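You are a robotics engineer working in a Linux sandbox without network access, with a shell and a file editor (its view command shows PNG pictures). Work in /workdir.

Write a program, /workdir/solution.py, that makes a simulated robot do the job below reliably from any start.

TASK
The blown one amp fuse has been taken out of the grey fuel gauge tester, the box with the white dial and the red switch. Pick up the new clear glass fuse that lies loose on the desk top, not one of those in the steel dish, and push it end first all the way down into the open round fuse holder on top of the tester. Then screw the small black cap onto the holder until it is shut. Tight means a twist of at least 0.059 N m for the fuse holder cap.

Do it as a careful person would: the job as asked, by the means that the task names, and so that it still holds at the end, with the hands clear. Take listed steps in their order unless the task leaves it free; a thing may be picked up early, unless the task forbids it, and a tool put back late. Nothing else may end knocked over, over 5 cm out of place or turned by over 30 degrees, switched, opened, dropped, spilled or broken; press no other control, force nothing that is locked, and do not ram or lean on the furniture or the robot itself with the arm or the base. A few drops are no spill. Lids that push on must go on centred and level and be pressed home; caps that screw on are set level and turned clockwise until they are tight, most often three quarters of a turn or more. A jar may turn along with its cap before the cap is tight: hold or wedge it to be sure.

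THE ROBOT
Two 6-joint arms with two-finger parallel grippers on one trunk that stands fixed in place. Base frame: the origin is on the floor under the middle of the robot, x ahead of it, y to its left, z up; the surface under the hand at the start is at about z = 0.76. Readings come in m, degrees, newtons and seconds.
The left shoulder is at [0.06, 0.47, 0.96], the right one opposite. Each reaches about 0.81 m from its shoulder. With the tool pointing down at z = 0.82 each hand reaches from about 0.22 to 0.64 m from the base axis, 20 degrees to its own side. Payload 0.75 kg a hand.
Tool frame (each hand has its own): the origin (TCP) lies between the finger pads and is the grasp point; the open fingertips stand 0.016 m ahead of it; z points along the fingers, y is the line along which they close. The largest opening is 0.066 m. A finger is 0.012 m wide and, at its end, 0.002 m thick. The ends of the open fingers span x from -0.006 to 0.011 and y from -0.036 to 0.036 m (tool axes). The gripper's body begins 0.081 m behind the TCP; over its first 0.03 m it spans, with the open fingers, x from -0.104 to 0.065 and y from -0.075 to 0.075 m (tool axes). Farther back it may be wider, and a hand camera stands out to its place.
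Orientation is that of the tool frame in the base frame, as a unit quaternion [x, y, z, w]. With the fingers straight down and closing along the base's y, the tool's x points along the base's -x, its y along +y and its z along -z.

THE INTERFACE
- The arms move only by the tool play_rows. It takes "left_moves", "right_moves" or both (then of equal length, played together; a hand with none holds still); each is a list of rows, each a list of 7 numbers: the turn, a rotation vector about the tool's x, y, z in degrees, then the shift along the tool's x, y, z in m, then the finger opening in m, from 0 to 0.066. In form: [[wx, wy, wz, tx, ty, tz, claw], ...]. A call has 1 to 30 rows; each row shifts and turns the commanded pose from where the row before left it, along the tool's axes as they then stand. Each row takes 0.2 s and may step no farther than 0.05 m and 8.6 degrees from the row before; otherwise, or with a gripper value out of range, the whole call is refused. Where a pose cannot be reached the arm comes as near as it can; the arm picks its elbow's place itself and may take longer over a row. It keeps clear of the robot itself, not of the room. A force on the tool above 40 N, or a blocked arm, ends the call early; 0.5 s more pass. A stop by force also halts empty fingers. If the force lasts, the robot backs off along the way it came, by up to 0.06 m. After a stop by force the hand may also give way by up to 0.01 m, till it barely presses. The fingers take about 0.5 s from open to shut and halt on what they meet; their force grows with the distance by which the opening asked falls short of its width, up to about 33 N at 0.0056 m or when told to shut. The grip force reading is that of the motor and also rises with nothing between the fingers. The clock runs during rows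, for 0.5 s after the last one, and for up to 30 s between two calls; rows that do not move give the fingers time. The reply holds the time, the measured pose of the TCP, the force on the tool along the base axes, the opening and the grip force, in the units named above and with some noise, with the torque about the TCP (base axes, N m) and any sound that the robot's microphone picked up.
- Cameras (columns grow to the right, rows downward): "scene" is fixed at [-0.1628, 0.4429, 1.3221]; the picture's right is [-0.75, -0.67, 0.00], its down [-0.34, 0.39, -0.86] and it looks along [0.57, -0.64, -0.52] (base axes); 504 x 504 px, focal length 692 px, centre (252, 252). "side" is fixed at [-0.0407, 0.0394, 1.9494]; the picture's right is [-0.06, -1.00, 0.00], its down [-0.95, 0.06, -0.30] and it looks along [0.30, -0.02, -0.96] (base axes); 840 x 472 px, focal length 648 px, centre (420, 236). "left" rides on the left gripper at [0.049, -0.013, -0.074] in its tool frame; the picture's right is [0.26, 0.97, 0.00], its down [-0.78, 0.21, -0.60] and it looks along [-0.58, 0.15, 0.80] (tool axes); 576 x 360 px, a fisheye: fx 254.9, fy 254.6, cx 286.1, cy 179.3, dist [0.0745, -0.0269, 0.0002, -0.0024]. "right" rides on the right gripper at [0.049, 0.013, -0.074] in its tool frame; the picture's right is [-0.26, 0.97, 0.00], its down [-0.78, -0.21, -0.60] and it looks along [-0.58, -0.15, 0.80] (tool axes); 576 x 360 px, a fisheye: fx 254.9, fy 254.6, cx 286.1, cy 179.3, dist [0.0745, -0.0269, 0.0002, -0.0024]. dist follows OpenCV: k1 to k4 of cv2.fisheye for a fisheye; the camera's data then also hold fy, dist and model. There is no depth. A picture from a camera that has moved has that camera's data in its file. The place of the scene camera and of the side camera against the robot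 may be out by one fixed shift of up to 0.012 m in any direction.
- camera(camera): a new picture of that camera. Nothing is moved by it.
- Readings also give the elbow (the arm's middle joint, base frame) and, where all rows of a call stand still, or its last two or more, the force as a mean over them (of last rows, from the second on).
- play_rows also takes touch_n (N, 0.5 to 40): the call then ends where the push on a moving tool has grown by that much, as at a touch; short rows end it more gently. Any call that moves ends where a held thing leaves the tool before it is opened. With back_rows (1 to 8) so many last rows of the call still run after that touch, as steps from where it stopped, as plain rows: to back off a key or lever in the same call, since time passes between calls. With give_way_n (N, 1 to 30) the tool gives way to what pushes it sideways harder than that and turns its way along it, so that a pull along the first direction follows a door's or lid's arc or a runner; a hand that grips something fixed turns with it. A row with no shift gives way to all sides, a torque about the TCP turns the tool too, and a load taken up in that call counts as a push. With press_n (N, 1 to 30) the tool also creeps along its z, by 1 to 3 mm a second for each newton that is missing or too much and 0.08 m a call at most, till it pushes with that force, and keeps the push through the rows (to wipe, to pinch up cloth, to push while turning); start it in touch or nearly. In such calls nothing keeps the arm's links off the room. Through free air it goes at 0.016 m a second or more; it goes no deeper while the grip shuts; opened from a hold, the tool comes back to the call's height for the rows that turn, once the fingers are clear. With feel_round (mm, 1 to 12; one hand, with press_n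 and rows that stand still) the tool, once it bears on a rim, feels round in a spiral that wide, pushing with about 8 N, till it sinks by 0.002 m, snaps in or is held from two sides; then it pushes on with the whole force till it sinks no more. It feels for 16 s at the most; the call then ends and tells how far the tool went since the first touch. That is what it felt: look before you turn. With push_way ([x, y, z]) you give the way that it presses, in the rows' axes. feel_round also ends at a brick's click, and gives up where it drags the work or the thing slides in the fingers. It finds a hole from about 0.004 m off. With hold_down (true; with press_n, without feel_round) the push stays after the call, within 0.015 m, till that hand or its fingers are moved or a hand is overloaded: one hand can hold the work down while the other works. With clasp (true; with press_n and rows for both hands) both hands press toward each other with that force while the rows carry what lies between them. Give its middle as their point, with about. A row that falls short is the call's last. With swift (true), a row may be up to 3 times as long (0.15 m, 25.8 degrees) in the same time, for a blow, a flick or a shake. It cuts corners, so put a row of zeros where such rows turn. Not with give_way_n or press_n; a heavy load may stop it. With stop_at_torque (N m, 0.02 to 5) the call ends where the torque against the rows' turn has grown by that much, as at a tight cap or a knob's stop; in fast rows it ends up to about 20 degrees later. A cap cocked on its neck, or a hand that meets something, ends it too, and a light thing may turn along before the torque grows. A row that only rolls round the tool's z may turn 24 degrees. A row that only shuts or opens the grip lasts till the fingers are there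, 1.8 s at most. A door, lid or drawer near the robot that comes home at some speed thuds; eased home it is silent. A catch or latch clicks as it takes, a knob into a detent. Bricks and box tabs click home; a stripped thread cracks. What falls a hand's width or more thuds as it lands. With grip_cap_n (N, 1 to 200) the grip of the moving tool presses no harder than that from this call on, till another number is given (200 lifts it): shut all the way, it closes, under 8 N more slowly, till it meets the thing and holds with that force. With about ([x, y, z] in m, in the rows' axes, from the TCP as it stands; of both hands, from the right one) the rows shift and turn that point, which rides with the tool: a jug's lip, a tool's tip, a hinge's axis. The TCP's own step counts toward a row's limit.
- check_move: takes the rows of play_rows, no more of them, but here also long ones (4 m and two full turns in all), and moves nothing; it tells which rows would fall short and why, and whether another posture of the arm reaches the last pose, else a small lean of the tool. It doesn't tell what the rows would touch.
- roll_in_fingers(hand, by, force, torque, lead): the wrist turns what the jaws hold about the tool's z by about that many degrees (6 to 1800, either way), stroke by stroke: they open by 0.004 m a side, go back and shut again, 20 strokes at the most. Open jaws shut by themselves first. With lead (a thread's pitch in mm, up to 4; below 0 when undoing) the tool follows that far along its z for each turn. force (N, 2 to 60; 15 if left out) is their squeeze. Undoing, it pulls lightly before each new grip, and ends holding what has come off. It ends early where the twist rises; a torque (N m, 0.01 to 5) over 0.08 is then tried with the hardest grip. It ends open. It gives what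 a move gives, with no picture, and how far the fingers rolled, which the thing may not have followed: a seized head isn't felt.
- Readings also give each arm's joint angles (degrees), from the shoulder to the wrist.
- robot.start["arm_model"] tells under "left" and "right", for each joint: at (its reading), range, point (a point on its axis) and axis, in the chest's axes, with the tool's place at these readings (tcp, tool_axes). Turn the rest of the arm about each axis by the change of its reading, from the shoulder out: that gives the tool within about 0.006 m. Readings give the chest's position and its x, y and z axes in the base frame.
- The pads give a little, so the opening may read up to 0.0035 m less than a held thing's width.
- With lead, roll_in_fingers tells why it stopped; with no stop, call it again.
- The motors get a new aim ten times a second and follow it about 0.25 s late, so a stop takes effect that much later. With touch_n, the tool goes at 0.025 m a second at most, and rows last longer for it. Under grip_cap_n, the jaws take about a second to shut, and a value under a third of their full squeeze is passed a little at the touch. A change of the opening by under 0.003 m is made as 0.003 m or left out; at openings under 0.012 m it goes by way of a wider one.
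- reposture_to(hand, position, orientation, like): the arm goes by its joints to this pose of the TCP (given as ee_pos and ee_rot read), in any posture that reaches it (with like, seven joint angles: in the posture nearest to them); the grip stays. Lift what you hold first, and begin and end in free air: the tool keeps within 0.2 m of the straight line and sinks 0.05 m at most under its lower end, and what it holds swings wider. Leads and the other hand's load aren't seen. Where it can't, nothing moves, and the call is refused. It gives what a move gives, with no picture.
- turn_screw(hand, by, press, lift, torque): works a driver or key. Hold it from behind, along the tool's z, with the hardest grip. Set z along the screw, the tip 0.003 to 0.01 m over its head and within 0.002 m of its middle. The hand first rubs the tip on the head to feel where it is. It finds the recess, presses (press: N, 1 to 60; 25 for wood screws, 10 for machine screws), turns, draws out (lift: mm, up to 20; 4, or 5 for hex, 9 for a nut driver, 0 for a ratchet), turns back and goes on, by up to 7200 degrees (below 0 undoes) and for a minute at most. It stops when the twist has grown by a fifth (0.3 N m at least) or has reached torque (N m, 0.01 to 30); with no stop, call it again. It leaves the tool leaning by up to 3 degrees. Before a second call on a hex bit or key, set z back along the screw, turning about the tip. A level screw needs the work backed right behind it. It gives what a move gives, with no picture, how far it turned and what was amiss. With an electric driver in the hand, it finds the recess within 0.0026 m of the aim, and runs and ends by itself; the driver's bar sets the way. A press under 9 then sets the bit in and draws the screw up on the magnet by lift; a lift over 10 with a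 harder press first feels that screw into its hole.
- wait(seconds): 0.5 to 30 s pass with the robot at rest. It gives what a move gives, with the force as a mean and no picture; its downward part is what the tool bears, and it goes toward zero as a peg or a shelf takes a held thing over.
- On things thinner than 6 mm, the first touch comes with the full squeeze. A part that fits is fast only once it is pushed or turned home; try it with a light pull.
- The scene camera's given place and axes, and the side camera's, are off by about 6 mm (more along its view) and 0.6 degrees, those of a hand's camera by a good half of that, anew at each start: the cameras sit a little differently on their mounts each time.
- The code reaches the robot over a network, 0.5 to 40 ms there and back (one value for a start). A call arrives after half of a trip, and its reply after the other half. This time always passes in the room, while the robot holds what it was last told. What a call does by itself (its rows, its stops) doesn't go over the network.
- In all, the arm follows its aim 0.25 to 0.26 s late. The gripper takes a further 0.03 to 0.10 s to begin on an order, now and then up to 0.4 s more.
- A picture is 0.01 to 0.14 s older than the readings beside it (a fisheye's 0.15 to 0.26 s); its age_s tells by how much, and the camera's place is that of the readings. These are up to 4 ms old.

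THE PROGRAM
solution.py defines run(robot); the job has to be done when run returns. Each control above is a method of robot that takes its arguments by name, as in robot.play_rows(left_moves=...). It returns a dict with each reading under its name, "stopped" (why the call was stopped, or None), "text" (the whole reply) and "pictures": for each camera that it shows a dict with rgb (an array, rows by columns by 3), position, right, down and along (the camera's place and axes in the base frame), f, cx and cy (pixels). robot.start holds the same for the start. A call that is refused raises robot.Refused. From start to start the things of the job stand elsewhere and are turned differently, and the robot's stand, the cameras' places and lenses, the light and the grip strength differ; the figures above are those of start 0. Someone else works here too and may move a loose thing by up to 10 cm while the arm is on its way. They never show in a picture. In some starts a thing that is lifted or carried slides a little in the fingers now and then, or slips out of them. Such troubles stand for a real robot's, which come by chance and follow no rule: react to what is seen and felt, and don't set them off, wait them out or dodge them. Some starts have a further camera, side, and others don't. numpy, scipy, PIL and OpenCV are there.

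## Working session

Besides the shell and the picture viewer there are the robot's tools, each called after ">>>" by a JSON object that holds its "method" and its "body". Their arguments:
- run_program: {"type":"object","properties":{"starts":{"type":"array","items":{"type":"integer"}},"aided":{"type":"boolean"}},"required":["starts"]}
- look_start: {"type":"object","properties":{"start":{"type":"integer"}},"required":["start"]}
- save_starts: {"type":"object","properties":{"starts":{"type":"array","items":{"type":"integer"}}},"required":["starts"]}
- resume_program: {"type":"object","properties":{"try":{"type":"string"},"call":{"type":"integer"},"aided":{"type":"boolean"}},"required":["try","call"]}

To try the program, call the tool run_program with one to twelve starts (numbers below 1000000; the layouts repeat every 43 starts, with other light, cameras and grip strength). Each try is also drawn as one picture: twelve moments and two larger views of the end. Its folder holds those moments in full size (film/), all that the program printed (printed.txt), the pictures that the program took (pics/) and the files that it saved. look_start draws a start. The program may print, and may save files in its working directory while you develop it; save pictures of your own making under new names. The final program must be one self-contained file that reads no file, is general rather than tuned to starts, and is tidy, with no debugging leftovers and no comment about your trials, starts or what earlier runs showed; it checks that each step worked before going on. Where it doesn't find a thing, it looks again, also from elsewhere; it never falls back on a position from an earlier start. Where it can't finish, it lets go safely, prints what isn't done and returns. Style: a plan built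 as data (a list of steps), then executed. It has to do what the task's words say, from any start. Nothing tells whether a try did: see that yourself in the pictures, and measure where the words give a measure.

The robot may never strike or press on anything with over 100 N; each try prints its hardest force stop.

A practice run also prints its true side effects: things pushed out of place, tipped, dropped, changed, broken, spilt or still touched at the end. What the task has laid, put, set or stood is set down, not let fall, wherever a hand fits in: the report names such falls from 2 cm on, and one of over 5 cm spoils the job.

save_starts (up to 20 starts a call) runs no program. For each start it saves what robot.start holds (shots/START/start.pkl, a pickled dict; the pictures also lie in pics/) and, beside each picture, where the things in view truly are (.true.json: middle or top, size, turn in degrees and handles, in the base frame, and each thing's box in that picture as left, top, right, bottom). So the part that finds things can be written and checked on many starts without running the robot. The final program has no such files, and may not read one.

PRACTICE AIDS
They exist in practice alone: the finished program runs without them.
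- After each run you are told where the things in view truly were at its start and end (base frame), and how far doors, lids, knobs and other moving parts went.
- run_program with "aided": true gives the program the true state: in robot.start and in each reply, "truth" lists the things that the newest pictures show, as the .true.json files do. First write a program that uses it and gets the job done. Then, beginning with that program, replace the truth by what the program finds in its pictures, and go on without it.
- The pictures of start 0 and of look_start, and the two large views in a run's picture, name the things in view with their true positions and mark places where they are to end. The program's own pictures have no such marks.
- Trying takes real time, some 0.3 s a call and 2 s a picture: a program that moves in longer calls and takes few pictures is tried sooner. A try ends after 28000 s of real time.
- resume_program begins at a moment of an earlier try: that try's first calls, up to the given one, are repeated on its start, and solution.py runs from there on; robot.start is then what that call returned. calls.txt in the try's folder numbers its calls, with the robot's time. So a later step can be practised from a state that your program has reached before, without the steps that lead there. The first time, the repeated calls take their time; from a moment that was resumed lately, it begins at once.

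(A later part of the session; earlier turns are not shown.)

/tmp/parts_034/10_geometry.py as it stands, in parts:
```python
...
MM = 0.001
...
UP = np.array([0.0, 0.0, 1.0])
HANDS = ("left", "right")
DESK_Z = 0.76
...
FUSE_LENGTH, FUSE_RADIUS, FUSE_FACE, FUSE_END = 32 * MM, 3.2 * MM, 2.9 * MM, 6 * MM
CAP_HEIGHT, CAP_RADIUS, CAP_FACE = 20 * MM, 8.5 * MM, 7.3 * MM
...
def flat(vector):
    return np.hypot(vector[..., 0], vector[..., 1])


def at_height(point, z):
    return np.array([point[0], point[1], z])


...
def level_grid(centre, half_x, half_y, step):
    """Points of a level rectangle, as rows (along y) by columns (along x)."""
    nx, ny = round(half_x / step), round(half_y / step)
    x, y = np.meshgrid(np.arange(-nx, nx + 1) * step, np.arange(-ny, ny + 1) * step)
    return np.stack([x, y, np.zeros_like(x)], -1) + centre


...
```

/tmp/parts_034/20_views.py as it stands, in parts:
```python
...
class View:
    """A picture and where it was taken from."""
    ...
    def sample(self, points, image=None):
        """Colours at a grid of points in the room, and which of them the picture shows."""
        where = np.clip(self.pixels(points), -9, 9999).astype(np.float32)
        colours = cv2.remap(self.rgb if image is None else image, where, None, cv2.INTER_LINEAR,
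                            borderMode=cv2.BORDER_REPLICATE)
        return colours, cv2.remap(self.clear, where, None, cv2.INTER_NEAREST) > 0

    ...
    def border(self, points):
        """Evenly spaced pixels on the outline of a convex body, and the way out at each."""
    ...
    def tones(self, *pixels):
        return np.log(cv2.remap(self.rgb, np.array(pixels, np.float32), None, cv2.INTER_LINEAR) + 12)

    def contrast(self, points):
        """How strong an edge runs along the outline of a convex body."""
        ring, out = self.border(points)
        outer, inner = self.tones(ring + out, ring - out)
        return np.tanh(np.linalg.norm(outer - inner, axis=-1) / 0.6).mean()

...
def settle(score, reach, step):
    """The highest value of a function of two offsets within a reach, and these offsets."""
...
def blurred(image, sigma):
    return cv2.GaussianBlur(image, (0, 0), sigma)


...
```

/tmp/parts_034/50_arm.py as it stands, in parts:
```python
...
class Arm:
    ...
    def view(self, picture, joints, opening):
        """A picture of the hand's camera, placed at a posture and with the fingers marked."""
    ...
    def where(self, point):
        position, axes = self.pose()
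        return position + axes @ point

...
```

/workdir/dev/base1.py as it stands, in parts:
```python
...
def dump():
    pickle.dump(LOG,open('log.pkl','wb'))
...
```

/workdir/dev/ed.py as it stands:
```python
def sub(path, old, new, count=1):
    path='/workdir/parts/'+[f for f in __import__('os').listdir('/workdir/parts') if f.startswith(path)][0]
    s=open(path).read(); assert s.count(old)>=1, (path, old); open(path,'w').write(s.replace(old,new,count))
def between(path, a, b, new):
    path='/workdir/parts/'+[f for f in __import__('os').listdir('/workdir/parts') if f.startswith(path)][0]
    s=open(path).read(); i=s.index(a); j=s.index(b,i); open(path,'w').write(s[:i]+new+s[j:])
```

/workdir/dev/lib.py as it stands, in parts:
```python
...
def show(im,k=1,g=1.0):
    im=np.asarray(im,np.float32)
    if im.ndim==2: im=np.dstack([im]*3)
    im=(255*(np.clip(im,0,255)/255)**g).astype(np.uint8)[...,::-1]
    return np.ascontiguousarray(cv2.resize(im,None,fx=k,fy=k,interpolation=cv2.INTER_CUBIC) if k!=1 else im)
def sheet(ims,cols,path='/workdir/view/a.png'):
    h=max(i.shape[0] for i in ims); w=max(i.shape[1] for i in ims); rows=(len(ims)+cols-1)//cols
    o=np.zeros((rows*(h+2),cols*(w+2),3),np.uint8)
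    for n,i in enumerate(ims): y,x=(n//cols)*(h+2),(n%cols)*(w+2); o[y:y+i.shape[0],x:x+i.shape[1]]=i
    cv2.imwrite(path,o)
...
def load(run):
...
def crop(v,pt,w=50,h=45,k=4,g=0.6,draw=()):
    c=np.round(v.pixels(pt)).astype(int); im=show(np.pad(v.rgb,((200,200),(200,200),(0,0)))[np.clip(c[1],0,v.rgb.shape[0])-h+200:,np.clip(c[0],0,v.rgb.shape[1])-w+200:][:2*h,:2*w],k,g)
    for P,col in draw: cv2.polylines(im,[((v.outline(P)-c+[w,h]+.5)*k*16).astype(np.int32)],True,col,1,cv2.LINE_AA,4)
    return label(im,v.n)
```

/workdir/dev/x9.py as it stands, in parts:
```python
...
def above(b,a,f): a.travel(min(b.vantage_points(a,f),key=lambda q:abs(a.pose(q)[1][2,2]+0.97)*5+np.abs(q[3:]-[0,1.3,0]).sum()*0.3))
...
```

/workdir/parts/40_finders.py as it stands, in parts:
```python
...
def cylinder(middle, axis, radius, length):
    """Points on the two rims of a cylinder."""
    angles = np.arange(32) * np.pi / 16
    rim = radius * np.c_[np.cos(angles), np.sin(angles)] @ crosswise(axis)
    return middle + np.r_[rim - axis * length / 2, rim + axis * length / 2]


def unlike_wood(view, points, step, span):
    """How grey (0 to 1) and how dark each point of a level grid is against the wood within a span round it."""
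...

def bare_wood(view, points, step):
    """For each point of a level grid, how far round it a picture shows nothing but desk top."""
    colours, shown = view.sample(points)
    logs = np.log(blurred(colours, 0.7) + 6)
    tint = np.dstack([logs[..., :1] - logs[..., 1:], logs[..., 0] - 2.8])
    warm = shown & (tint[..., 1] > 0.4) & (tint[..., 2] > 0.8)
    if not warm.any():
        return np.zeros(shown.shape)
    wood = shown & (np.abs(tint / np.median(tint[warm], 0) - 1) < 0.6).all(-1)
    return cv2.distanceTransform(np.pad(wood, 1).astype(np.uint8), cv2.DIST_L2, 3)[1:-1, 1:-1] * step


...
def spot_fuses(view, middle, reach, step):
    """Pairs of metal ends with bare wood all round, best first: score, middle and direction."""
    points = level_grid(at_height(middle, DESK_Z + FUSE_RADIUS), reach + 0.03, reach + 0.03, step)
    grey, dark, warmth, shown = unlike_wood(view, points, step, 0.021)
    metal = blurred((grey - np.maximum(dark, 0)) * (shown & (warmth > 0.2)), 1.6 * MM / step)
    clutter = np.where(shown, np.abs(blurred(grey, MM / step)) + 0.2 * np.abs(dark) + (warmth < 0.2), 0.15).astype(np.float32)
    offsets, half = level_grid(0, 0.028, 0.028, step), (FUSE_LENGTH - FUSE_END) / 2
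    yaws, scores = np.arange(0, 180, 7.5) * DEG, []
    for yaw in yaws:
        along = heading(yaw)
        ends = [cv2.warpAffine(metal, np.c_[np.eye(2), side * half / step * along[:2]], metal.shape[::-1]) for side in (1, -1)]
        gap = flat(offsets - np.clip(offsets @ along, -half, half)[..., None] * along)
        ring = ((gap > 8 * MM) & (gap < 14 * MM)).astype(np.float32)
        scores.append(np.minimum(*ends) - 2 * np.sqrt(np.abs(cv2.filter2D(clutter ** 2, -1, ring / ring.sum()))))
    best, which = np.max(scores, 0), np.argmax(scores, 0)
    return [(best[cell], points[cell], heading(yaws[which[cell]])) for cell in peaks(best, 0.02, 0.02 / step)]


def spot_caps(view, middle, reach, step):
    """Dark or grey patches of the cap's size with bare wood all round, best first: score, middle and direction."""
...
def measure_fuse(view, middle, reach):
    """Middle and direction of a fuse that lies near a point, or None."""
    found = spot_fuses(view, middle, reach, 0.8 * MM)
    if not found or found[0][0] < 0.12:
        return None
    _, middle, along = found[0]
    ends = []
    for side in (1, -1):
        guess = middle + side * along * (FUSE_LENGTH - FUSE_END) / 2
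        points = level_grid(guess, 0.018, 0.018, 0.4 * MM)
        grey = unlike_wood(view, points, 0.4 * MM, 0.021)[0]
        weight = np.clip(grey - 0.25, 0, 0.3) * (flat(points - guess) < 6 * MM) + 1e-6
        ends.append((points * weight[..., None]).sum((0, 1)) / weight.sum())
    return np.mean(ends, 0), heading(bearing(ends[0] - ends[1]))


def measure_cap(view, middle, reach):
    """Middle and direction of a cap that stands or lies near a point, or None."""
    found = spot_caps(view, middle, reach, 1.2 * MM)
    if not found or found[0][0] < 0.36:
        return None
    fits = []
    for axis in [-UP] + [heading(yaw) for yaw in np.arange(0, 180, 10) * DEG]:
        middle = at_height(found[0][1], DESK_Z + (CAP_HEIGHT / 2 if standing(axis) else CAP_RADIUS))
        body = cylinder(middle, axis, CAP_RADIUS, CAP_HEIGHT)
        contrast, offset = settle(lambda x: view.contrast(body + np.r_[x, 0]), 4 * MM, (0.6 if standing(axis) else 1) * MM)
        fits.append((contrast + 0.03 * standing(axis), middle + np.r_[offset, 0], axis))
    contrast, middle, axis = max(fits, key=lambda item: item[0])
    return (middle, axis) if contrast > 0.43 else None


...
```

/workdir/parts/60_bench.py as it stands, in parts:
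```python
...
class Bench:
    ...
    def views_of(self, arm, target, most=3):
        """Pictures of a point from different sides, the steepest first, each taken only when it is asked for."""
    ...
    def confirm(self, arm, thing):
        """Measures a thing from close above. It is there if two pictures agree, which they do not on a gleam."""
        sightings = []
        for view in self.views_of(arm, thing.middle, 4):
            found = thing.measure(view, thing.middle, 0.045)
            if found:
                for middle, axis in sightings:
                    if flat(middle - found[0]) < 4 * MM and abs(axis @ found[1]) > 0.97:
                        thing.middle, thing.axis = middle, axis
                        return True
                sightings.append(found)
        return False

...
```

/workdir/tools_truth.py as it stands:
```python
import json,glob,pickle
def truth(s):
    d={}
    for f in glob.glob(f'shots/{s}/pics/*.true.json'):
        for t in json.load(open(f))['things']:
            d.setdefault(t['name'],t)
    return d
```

View /workdir/view/a.png

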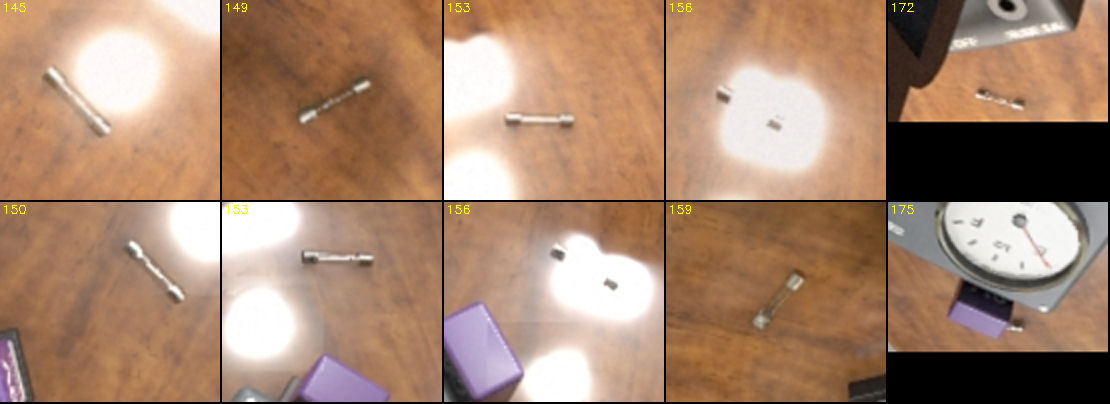

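```bash
cd /workdir && cat > dev/mkset.py <<'E'
exec(open('dev/lib.py').read())
S=[]
for run in sorted(glob.glob('runs/0*')):
    if run[5:8]<'024' or run[5:8] in('030','032','033') : continue
    try: D,V,A=load(run[5:])
    except Exception as ex: print(run,ex); continue
    E={e['n']:e for e in D['log']}; k=0; last={}
    for v in V:
        last.update(v.truth)
        if v.cam in HANDS and 'confirm' in v.who and 'tester fuse holder' in last:
            name='fuse' if 'insert_fuse' in v.who else 'cap' if 'seat_cap' in v.who else None
            if name is None: name='cap' if last.get('one amp fuse',{}).get('centre',[0,0,0])[2]>0.79 else 'fuse'
            t=last.get('one amp fuse' if name=='fuse' else 'fuse holder cap')
            if not t: continue
            off=at_height(E[v.n]['extra']['holder']-last['tester fuse holder']['top'],0)
            p,ax=v.tool; aimpt=v.position+(ax@(np.array([22,0,16])*MM)+p-v.position)*(DESK_Z-v.position[2])/(ax@(np.array([22,0,16])*MM)+p-v.position)[2]
            v.rgb=v.rgb.astype(np.uint8); S.append(dict(run=run[5:],n=v.n,name=name,true=np.array(t['centre'])+off,aim=aimpt,v={k:getattr(v,k) for k in('rgb','focal','centre','fisheye','position','axes','clear')}))
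pickle.dump(S,open('/tmp/confirm.pkl','wb')); print(len(S),sum(s['name']=='fuse' for s in S))
E
python3 dev/mkset.py
cat > dev/evset.py <<'E'
exec(open('dev/lib.py').read())
def views(name):
    for s in pickle.load(open('/tmp/confirm.pkl','rb')):
        if s['name']==name:
            v=View.__new__(View); v.__dict__.update(s['v']); v.rgb=v.rgb.astype(np.float32); v.n=s['run'][-3:]+':'+str(s['n']); yield s,v
if __name__=='__main__' and len(sys.argv)>1:
    name=sys.argv[1]; f=measure_fuse if name=='fuse' else measure_cap; hit=miss=false=neg=0; ims=[]; fims=[]
    for s,v in views(name):
        there=flat(s['aim']-s['true'])<0.035 and s['true'][2]<0.78
        r=f(v,s['aim'],0.045); good=r is not None and flat(r[0]-s['true'])<0.012
        if good: hit+=1
        elif r is not None: false+=1; fims.append(crop(v,r[0],45,40,2,0.8))
        elif there: miss+=1; ims.append(crop(v,s['true'],45,40,2,0.8))
        else: neg+=1
    print('hit',hit,'miss',miss,'false',false,'neg',neg); sheet((fims+ims)[:35],7)
E
python3 dev/evset.py fuse
```

```text
818 303
hit 178 miss 32 false 11 neg 82
```

View /workdir/view/a.png

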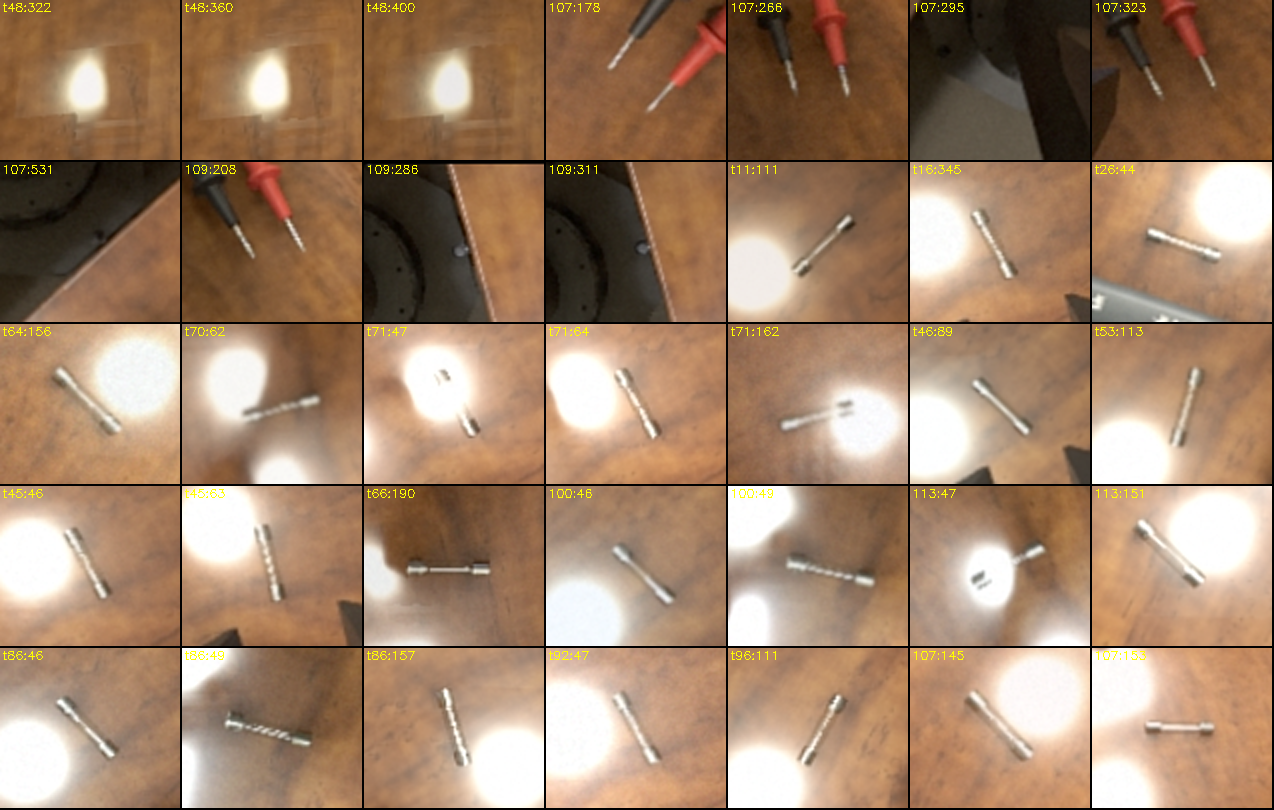

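```bash
cd /workdir && python3 - <<'E'
exec(open('dev/ed.py').read())
sub('40','''def bare_wood(''','''def glare(view, points, step):
    """Which points of a level grid lie in or beside a lamp's reflection, which is too wide for a fuse's gleam."""
    white = (view.sample(points)[0].min(-1) > 175).astype(np.uint8)
    core, halo = (cv2.getStructuringElement(cv2.MORPH_ELLIPSE, (2 * round(r / step) + 1,) * 2) for r in (5 * MM, 8 * MM))
    return cv2.dilate(cv2.erode(white, core), halo) > 0


def bare_wood(''')
sub('40','''    metal = blurred((grey''','''    shown &= ~glare(view, points, step)
    metal = blurred((grey''')
E
cat > /tmp/f.py <<'E'
import sys; sys.argv=sys.argv[:1]
exec(open('dev/evset.py').read())
T=[];F=[]
for s,v in views('fuse'):
    for sc,m,a in spot_fuses(v,s['aim'],0.045,0.8*MM)[:3]:
        if sc<0.05: continue
        ends=[cylinder(m+side*a*13*MM,a,FUSE_RADIUS,FUSE_END) for side in (1,-1)]; body=cylinder(m,a,FUSE_RADIUS,FUSE_LENGTH)
        c,o=settle(lambda x:np.mean([v.contrast(b+np.r_[x,0]) for b in ends+[body]]),2*MM,MM)
        pts=level_grid(m,0.02,0.02,0.8*MM); g=unlike_wood(v,pts,0.8*MM,0.021)[0]; d=pts-m
        br=g[(abs(d@a)<8*MM)&(abs(d@np.cross(UP,a))<2.5*MM)]
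        (T if flat(m-s['true'])<0.012 else F).append((float(sc),c,float(np.percentile(br,50)),s['run'][-3:],s['n']))
t=np.array([x[:3] for x in T]); print(len(T)); print(np.percentile(t,[0,1,3,10,50],axis=0))
for x in sorted(F,reverse=True)[:28]: print(np.round(x[:3],2),x[3:])
E
python3 /tmp/f.py
```

```text
184
[[ 0.06  0.44 -0.04]
 [ 0.09  0.45  0.01]
 [ 0.18  0.48  0.02]
 [ 0.29  0.51  0.05]
 [ 0.42  0.58  0.2 ]]
[0.24 0.22 0.16] ('112', 47)
[0.17 0.34 0.56] ('t48', 400)
[0.17 0.46 0.51] ('109', 311)
[0.16 0.54 0.43] ('107', 531)
[0.16 0.4  0.01] ('109', 208)
[ 0.15  0.42 -0.01] ('107', 323)
[0.14 0.45 0.1 ] ('107', 295)
[ 0.14  0.44 -0.04] ('107', 266)
[0.13 0.46 0.54] ('109', 286)
[0.12 0.32 0.01] ('107', 178)
[ 0.11  0.31 -0.01] ('107', 263)
[0.1  0.3  0.02] ('109', 200)
[0.08 0.57 0.66] ('107', 266)
[0.08 0.49 0.6 ] ('107', 260)
[0.08 0.34 0.01] ('107', 181)
[0.07 0.46 0.67] ('109', 178)
[ 0.07  0.31 -0.  ] ('107', 175)
[0.07 0.51 0.8 ] ('109', 204)
[0.06 0.57 0.84] ('109', 181)
[0.06 0.21 0.05] ('t64', 159)
[ 0.06  0.29 -0.  ] ('109', 175)
[ 0.06  0.38 -0.02] ('107', 319)
[0.06 0.46 0.61] ('107', 531)
[0.05 0.28 0.28] ('107', 400)
[0.05 0.57 0.68] ('107', 374)
[ 0.05  0.31 -0.02] ('109', 204)
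[0.05 0.54 0.71] ('107', 172)
[0.05 0.52 0.74] ('109', 178)
```

```bash
cd /workdir && cat > /tmp/g.py <<'E'
import sys; sys.argv=sys.argv[:1]
exec(open('dev/evset.py').read())
ims=[]
for s,v in views('fuse'):
    if v.n in('t11:111','t16:345','t64:156','t46:89','100:46','107:145','t86:157'):
        st=0.8*MM; pts=level_grid(s['true'],0.035,0.035,st); grey,dark,warmth,shown=unlike_wood(v,pts,st,0.021); gl=glare(v,pts,st)
        col=v.sample(pts)[0]; clutter=np.where(shown&~gl,np.abs(blurred(grey,MM/st))+0.2*np.abs(dark)+(warmth<0.2),0.15)
        ims.append([show(col,2),show(grey*255,2),show(clutter*400,2),show(warmth*255,2)]); print(v.n,col.min(-1).max(),[round(float(x[0]),2) for x in spot_fuses(v,s['aim'],0.045,st)])
sheet([r[i] for i in range(4) for r in ims],len(ims))
E
python3 /tmp/g.py
```

```text
t11:111 228.0 []
t16:345 255.0 [0.04]
t64:156 251.35742 [0.06]
t46:89 255.0 [0.03]
100:46 246.15625 [0.03]
t86:157 255.0 []
107:145 251.53516 [0.1]
```

View /workdir/view/a.png

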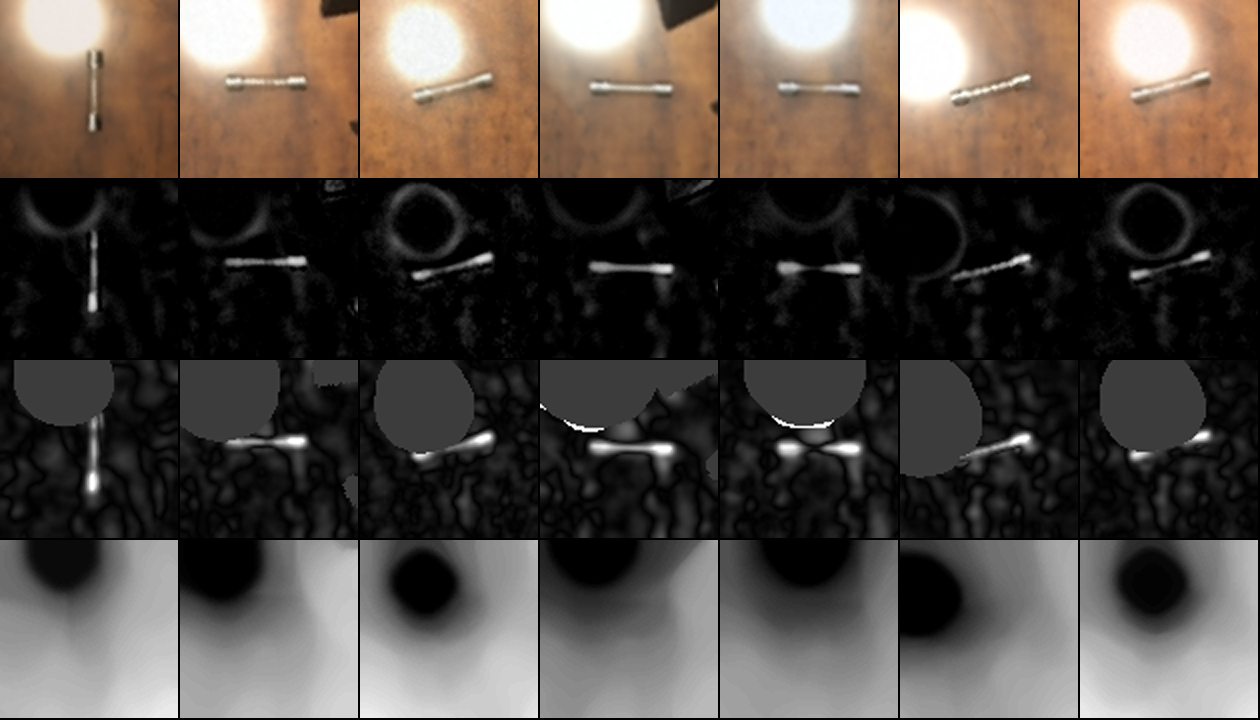

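```bash
cd /workdir && python3 - <<'E'
exec(open('dev/ed.py').read())
between('40','def glare(','def bare_wood(','')
sub('40','''    shown &= ~glare(view, points, step)\n''','')
sub('40','found[0][0] < 0.12','found[0][0] < 0.2')
sub('60','self.views_of(arm, thing.middle, 4)','self.views_of(arm, thing.middle, 8)')
sub('60','''"""Measures a thing from close above. It is there if two pictures agree, which they do not on a gleam."""''','''"""Measures a thing from close above. Glare hides it from some places; it is there if two pictures agree."""''')
E
python3 dev/evset.py fuse; python3 dev/evset.py cap
```

```text
hit 177 miss 33 false 0 neg 93
hit 170 miss 5 false 21 neg 319
```

View /workdir/view/a.png

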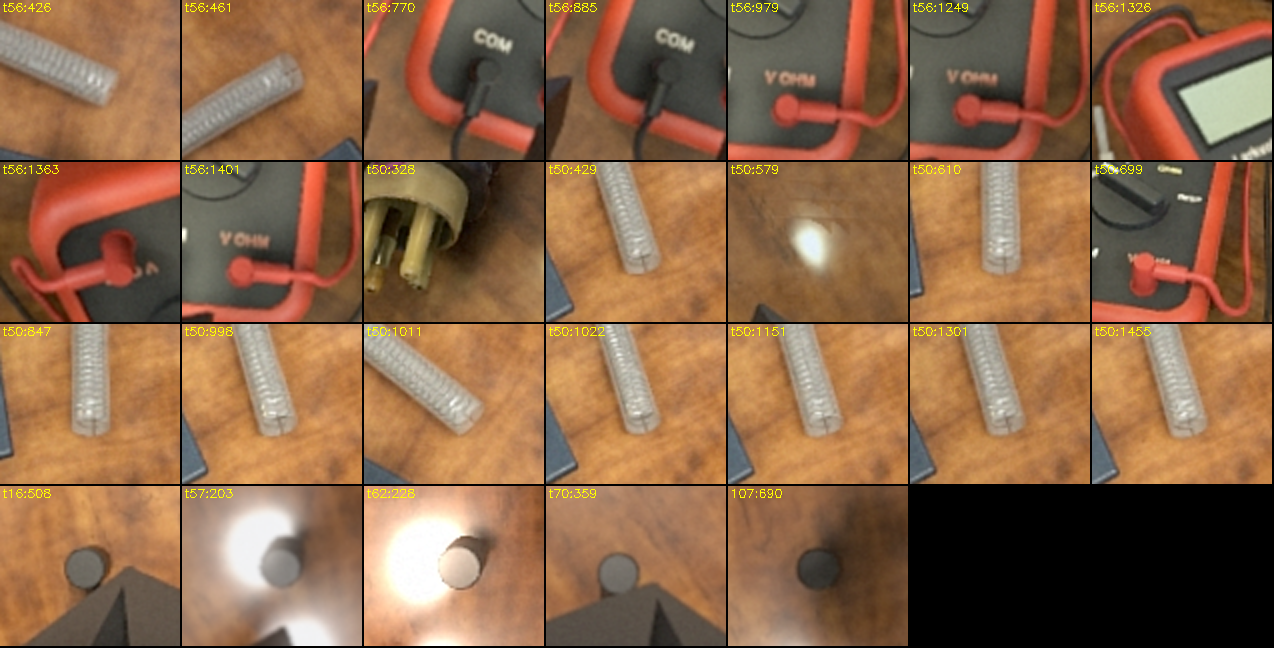

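```bash
cd /workdir && cat > /tmp/h.py <<'E'
import sys; sys.argv=sys.argv[:1]
exec(open('dev/evset.py').read())
T=[];F=[]
for s,v in views('cap'):
    r=measure_cap(v,s['aim'],0.045)
    if r is None: continue
    sc=spot_caps(v,s['aim'],0.045,1.2*MM)[0][0]; c=v.contrast(cylinder(r[0],r[1],CAP_RADIUS,CAP_HEIGHT))
    ring,out=v.border(cylinder(r[0],r[1],CAP_RADIUS,CAP_HEIGHT)); o,i=v.tones(ring+3*out,ring-3*out)
    d=(o[:,0]-i[:,0]); warm=o[:,0]-o[:,2]; iw=i[:,0]-i[:,2]
    (T if flat(r[0]-s['true'])<0.012 else F).append((float(sc),c,np.median(d),np.percentile(d,20),np.percentile(warm-iw,25),s['run'][-3:],s['n']))
t=np.array([x[:5] for x in T]); print(np.percentile(t,[0,1,3,10,50],axis=0))
for x in sorted(F,reverse=True): print(np.round(x[:5],2),x[5:])
E
python3 /tmp/h.py
```

```text
[[ 0.39  0.45  0.08 -0.17 -0.2 ]
 [ 0.4   0.48  0.09 -0.1  -0.07]
 [ 0.43  0.53  0.13 -0.06 -0.  ]
 [ 0.5   0.59  0.23  0.06  0.1 ]
 [ 0.58  0.71  0.5   0.33  0.38]]
[ 0.43  0.61  0.04 -0.01  0.64] ('t50', 429)
[ 0.43  0.49  0.02 -0.03  0.56] ('t56', 461)
[0.43 0.62 0.07 0.01 0.66] ('t50', 1022)
[ 0.43  0.59  0.05 -0.01  0.62] ('t50', 1455)
[ 0.43  0.59  0.05 -0.    0.63] ('t50', 1301)
[0.42 0.6  0.06 0.02 0.62] ('t50', 998)
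[ 0.42  0.55  0.06 -0.01  0.64] ('t50', 847)
[0.42 0.59 0.05 0.   0.65] ('t50', 1151)
[ 0.42  0.56  0.05 -0.03  0.66] ('t50', 610)
[ 0.41  0.44 -0.05 -0.13  0.48] ('t56', 426)
[ 0.41  0.5  -0.   -0.05  0.46] ('t50', 1011)
[0.41 0.57 1.05 0.1  0.01] ('t56', 1401)
[ 0.4   0.57  0.5   0.28 -0.13] ('t50', 328)
[ 0.39  0.59  0.64  0.2  -0.02] ('t56', 885)
[ 0.38  0.47  0.5  -0.02  0.02] ('t56', 1326)
[0.38 0.59 1.07 0.1  0.09] ('t56', 1363)
[ 0.37  0.49  0.79 -0.04  0.01] ('t50', 699)
[0.37 0.56 0.98 0.05 0.01] ('t56', 1249)
[ 0.36  0.49 -0.28 -0.51  0.18] ('t50', 579)
[0.36 0.51 0.94 0.05 0.02] ('t56', 979)
[ 0.36  0.56  0.54  0.18 -0.02] ('t56', 770)
```

```bash
cd /workdir && cat >> /tmp/h.py <<'E'
print('true'); 
for x in sorted(T,key=lambda x:x[0]+x[1])[:16]: print(np.round(x[:5],2),x[5:])
E
python3 /tmp/h.py | sed -n '/true/,$p'
```

```text
true
[ 0.43  0.45  0.18 -0.08  0.36] ('t71', 377)
[0.44 0.5  0.43 0.22 0.23] ('t57', 200)
[0.52 0.45 0.32 0.19 0.07] ('t57', 206)
[0.4  0.57 0.29 0.17 0.12] ('102', 161)
[0.44 0.58 0.52 0.22 0.08] ('100', 208)
[0.4  0.62 0.43 0.23 0.25] ('t66', 336)
[0.48 0.54 0.5  0.33 0.2 ] ('t70', 288)
[0.52 0.5  0.21 0.15 0.04] ('t71', 374)
[0.39 0.64 0.35 0.19 0.28] ('t58', 197)
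[0.44 0.6  0.51 0.37 0.29] ('103', 201)
[0.54 0.53 0.45 0.25 0.71] ('t99', 287)
[0.56 0.53 0.43 0.29 0.55] ('t70', 292)
[0.51 0.59 0.21 0.11 0.45] ('t53', 319)
[0.47 0.63 0.24 0.15 0.11] ('t58', 200)
[0.44 0.67 0.23 0.15 0.18] ('rt9', 291)
[0.49 0.62 0.13 0.03 0.03] ('t57', 280)
```

```bash
cd /workdir && python3 - <<'E'
exec(open('dev/ed.py').read())
sub('40','found[0][0] < 0.36','found[0][0] < 0.435')
E
python3 dev/evset.py cap; grep -n "" parts/80_job.py | sed -n '336,366p'; awk 'length>120{print FILENAME":"FNR":"$0}' parts/*.py | cut -c7-
```

```text
hit 164 miss 9 false 0 neg 342
336:
337:# what is to be done, by which method, and the step to go back to where it finds the earlier work undone
338:PLAN = [
339:    ("find the tester, the fuse and the cap", Job.survey, 0),
340:    ("put the fuse into the holder", Job.insert_fuse, 1),
341:    ("push the fuse all the way down", Job.push_fuse, 1),
342:    ("see how the fuse stands", Job.sight_fuse, 1),
343:    ("put the cap over the fuse", Job.seat_cap, 3),
344:    ("set the cap on the holder", Job.lower_cap, 3),
345:    ("screw the cap tight", Job.tighten_cap, 3),
346:    ("draw the hands back", Job.retire, 3),
347:]
348:
349:
350:def run(robot):
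351:    job, index, setbacks = Job(robot), 0, 0
352:    while index < len(PLAN) and setbacks < 8:
353:        name, step, back = PLAN[index]
354:        try:
355:            step(job)
356:            index += 1
357:        except (Setback, robot.Refused) as trouble:
358:            print(f"trouble, trying to {name}: {trouble}")
359:            index, setbacks = back if isinstance(trouble, Undone) else index, setbacks + 1
360:            try:
361:                job.recover(trouble)
362:            except (Setback, robot.Refused) as trouble:
363:                print(f"trouble, getting clear: {trouble}")
364:    for name, *_ in PLAN[index:]:
365:        print(f"not done: {name}")
10_geometry.py:109:        change = np.linalg.solve(slopes @ slopes.T + np.diag(spread ** -2.0), slopes @ (e * weight).ravel() + x / spread ** 2)
10_geometry.py:169:        lift = np.arctan2(flat(wrist), wrist[2]) - np.arctan2(self.FOREARM * np.sin(bend), upper + self.FOREARM * cosine)
30_panel.py:26:    MARKS = np.array([(-6.5, -17, 0, 5.5, 4.5), (2.5, -17, 0, 5, 4.5), (13, -17, 0, 5.5, 4.5), (-50.5, -16.5, 0, 6.5, 4.5),
30_panel.py:38:            cv2.circle(self.image, *self.cells(middle), round(16 * radius * MM / self.STEP), (grey,) * 3, -1, cv2.LINE_AA, 4)
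30_panel.py:90:            window, shown = view.sample(level_grid(mark[:3], mark[3] + slack, mark[4] + slack, self.STEP) @ axes.T + holder, green)
40_finders.py:63:    clutter = np.where(shown, np.abs(blurred(grey, MM / step)) + 0.2 * np.abs(dark) + (warmth < 0.2), 0.15).astype(np.float32)
40_finders.py:68:        ends = [cv2.warpAffine(metal, np.c_[np.eye(2), side * half / step * along[:2]], metal.shape[::-1]) for side in (1, -1)]
40_finders.py:123:        contrast, offset = settle(lambda x: view.contrast(body + np.r_[x, 0]), 4 * MM, (0.6 if standing(axis) else 1) * MM)
50_arm.py:98:        rows = [np.r_[turn_between(a, b) @ a / DEG, (q - p) @ a, self.claw].tolist() for (p, a), (q, b) in zip(poses, poses[1:])]
50_arm.py:106:                                              orientation=reply[self.hand + "_ee_rot"], like=reply[self.hand + "_joint angles"]))
60_bench.py:90:        clues = [clue for view in views for clue in thing.spot(view, self.middle, 0.38, 1.6 * MM) if self.plausible(thing, clue[1])]
60_bench.py:126:        points, pixels = max((self.panel.follow(view, holder, yaw, 0.01)[2:] for holder, yaw in guesses if yaw is not None),
60_bench.py:134:            x = fit(lambda x: (view.pixels(found[0] @ about_z(self.yaw + x[3]).T + self.holder + x[:3]) - found[1]) / 0.3,
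60_bench.py:158:        self.desk, self.fuse.middle, self.cap.middle = (place + shift for place in (self.desk, self.fuse.middle, self.cap.middle))
60_bench.py:162:        """Fits the arm's faults and the tester's place to pictures of the panel from many postures; returns the pictures."""
60_bench.py:193:        x = fit(lambda x: np.concatenate(list(errors(x))) / 0.5, np.r_[0.02, 0.02, MM, 0.1, arm.SPREAD], np.r_[np.zeros(4), arm.faults])
60_bench.py:224:        places = [thing.ruled_out[0] + 0.07 * min(tries, 2) * heading(angle + tries) for angle in np.arange(0, 360, 120) * DEG]
70_planner.py:44:        return best_of(Choice(self.merit(arm, point, goal, tool_axes(yaw, lean), width), arm, yaw, lean, width) for yaw in YAWS)
70_planner.py:98:                    best = max(best, (merit - 0.5 * flat(spot - thing.middle), middle, axes), key=lambda option: option[0])
80_job.py:25:        """Contrast and shift along a way of the thing in a picture: the fuse by its end face, the cap also by its outline."""
80_job.py:70:        """Ends with a thing in a hand that can bring it to the holder. An arm that was called to it does not pass it back."""
80_job.py:152:        marks = (Panel.MARKS[:, None, :3] + corners * Panel.MARKS[:, None, [3, 4, 4]]) @ about_z(bench.yaw).T + bench.holder
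80_job.py:160:        return position + max((share * heading(bearing(axes[:, 1]) - np.pi / 2) for share in np.arange(-3, 6) * 0.012), key=worth)
80_job.py:163:        """Brings a point of the tool to a height near the holder, measures the tester from there, returns the picture."""
80_job.py:217:        """Brings a point of the tool down to a goal, which is given in the tester's axes, after a look at the tester."""
```

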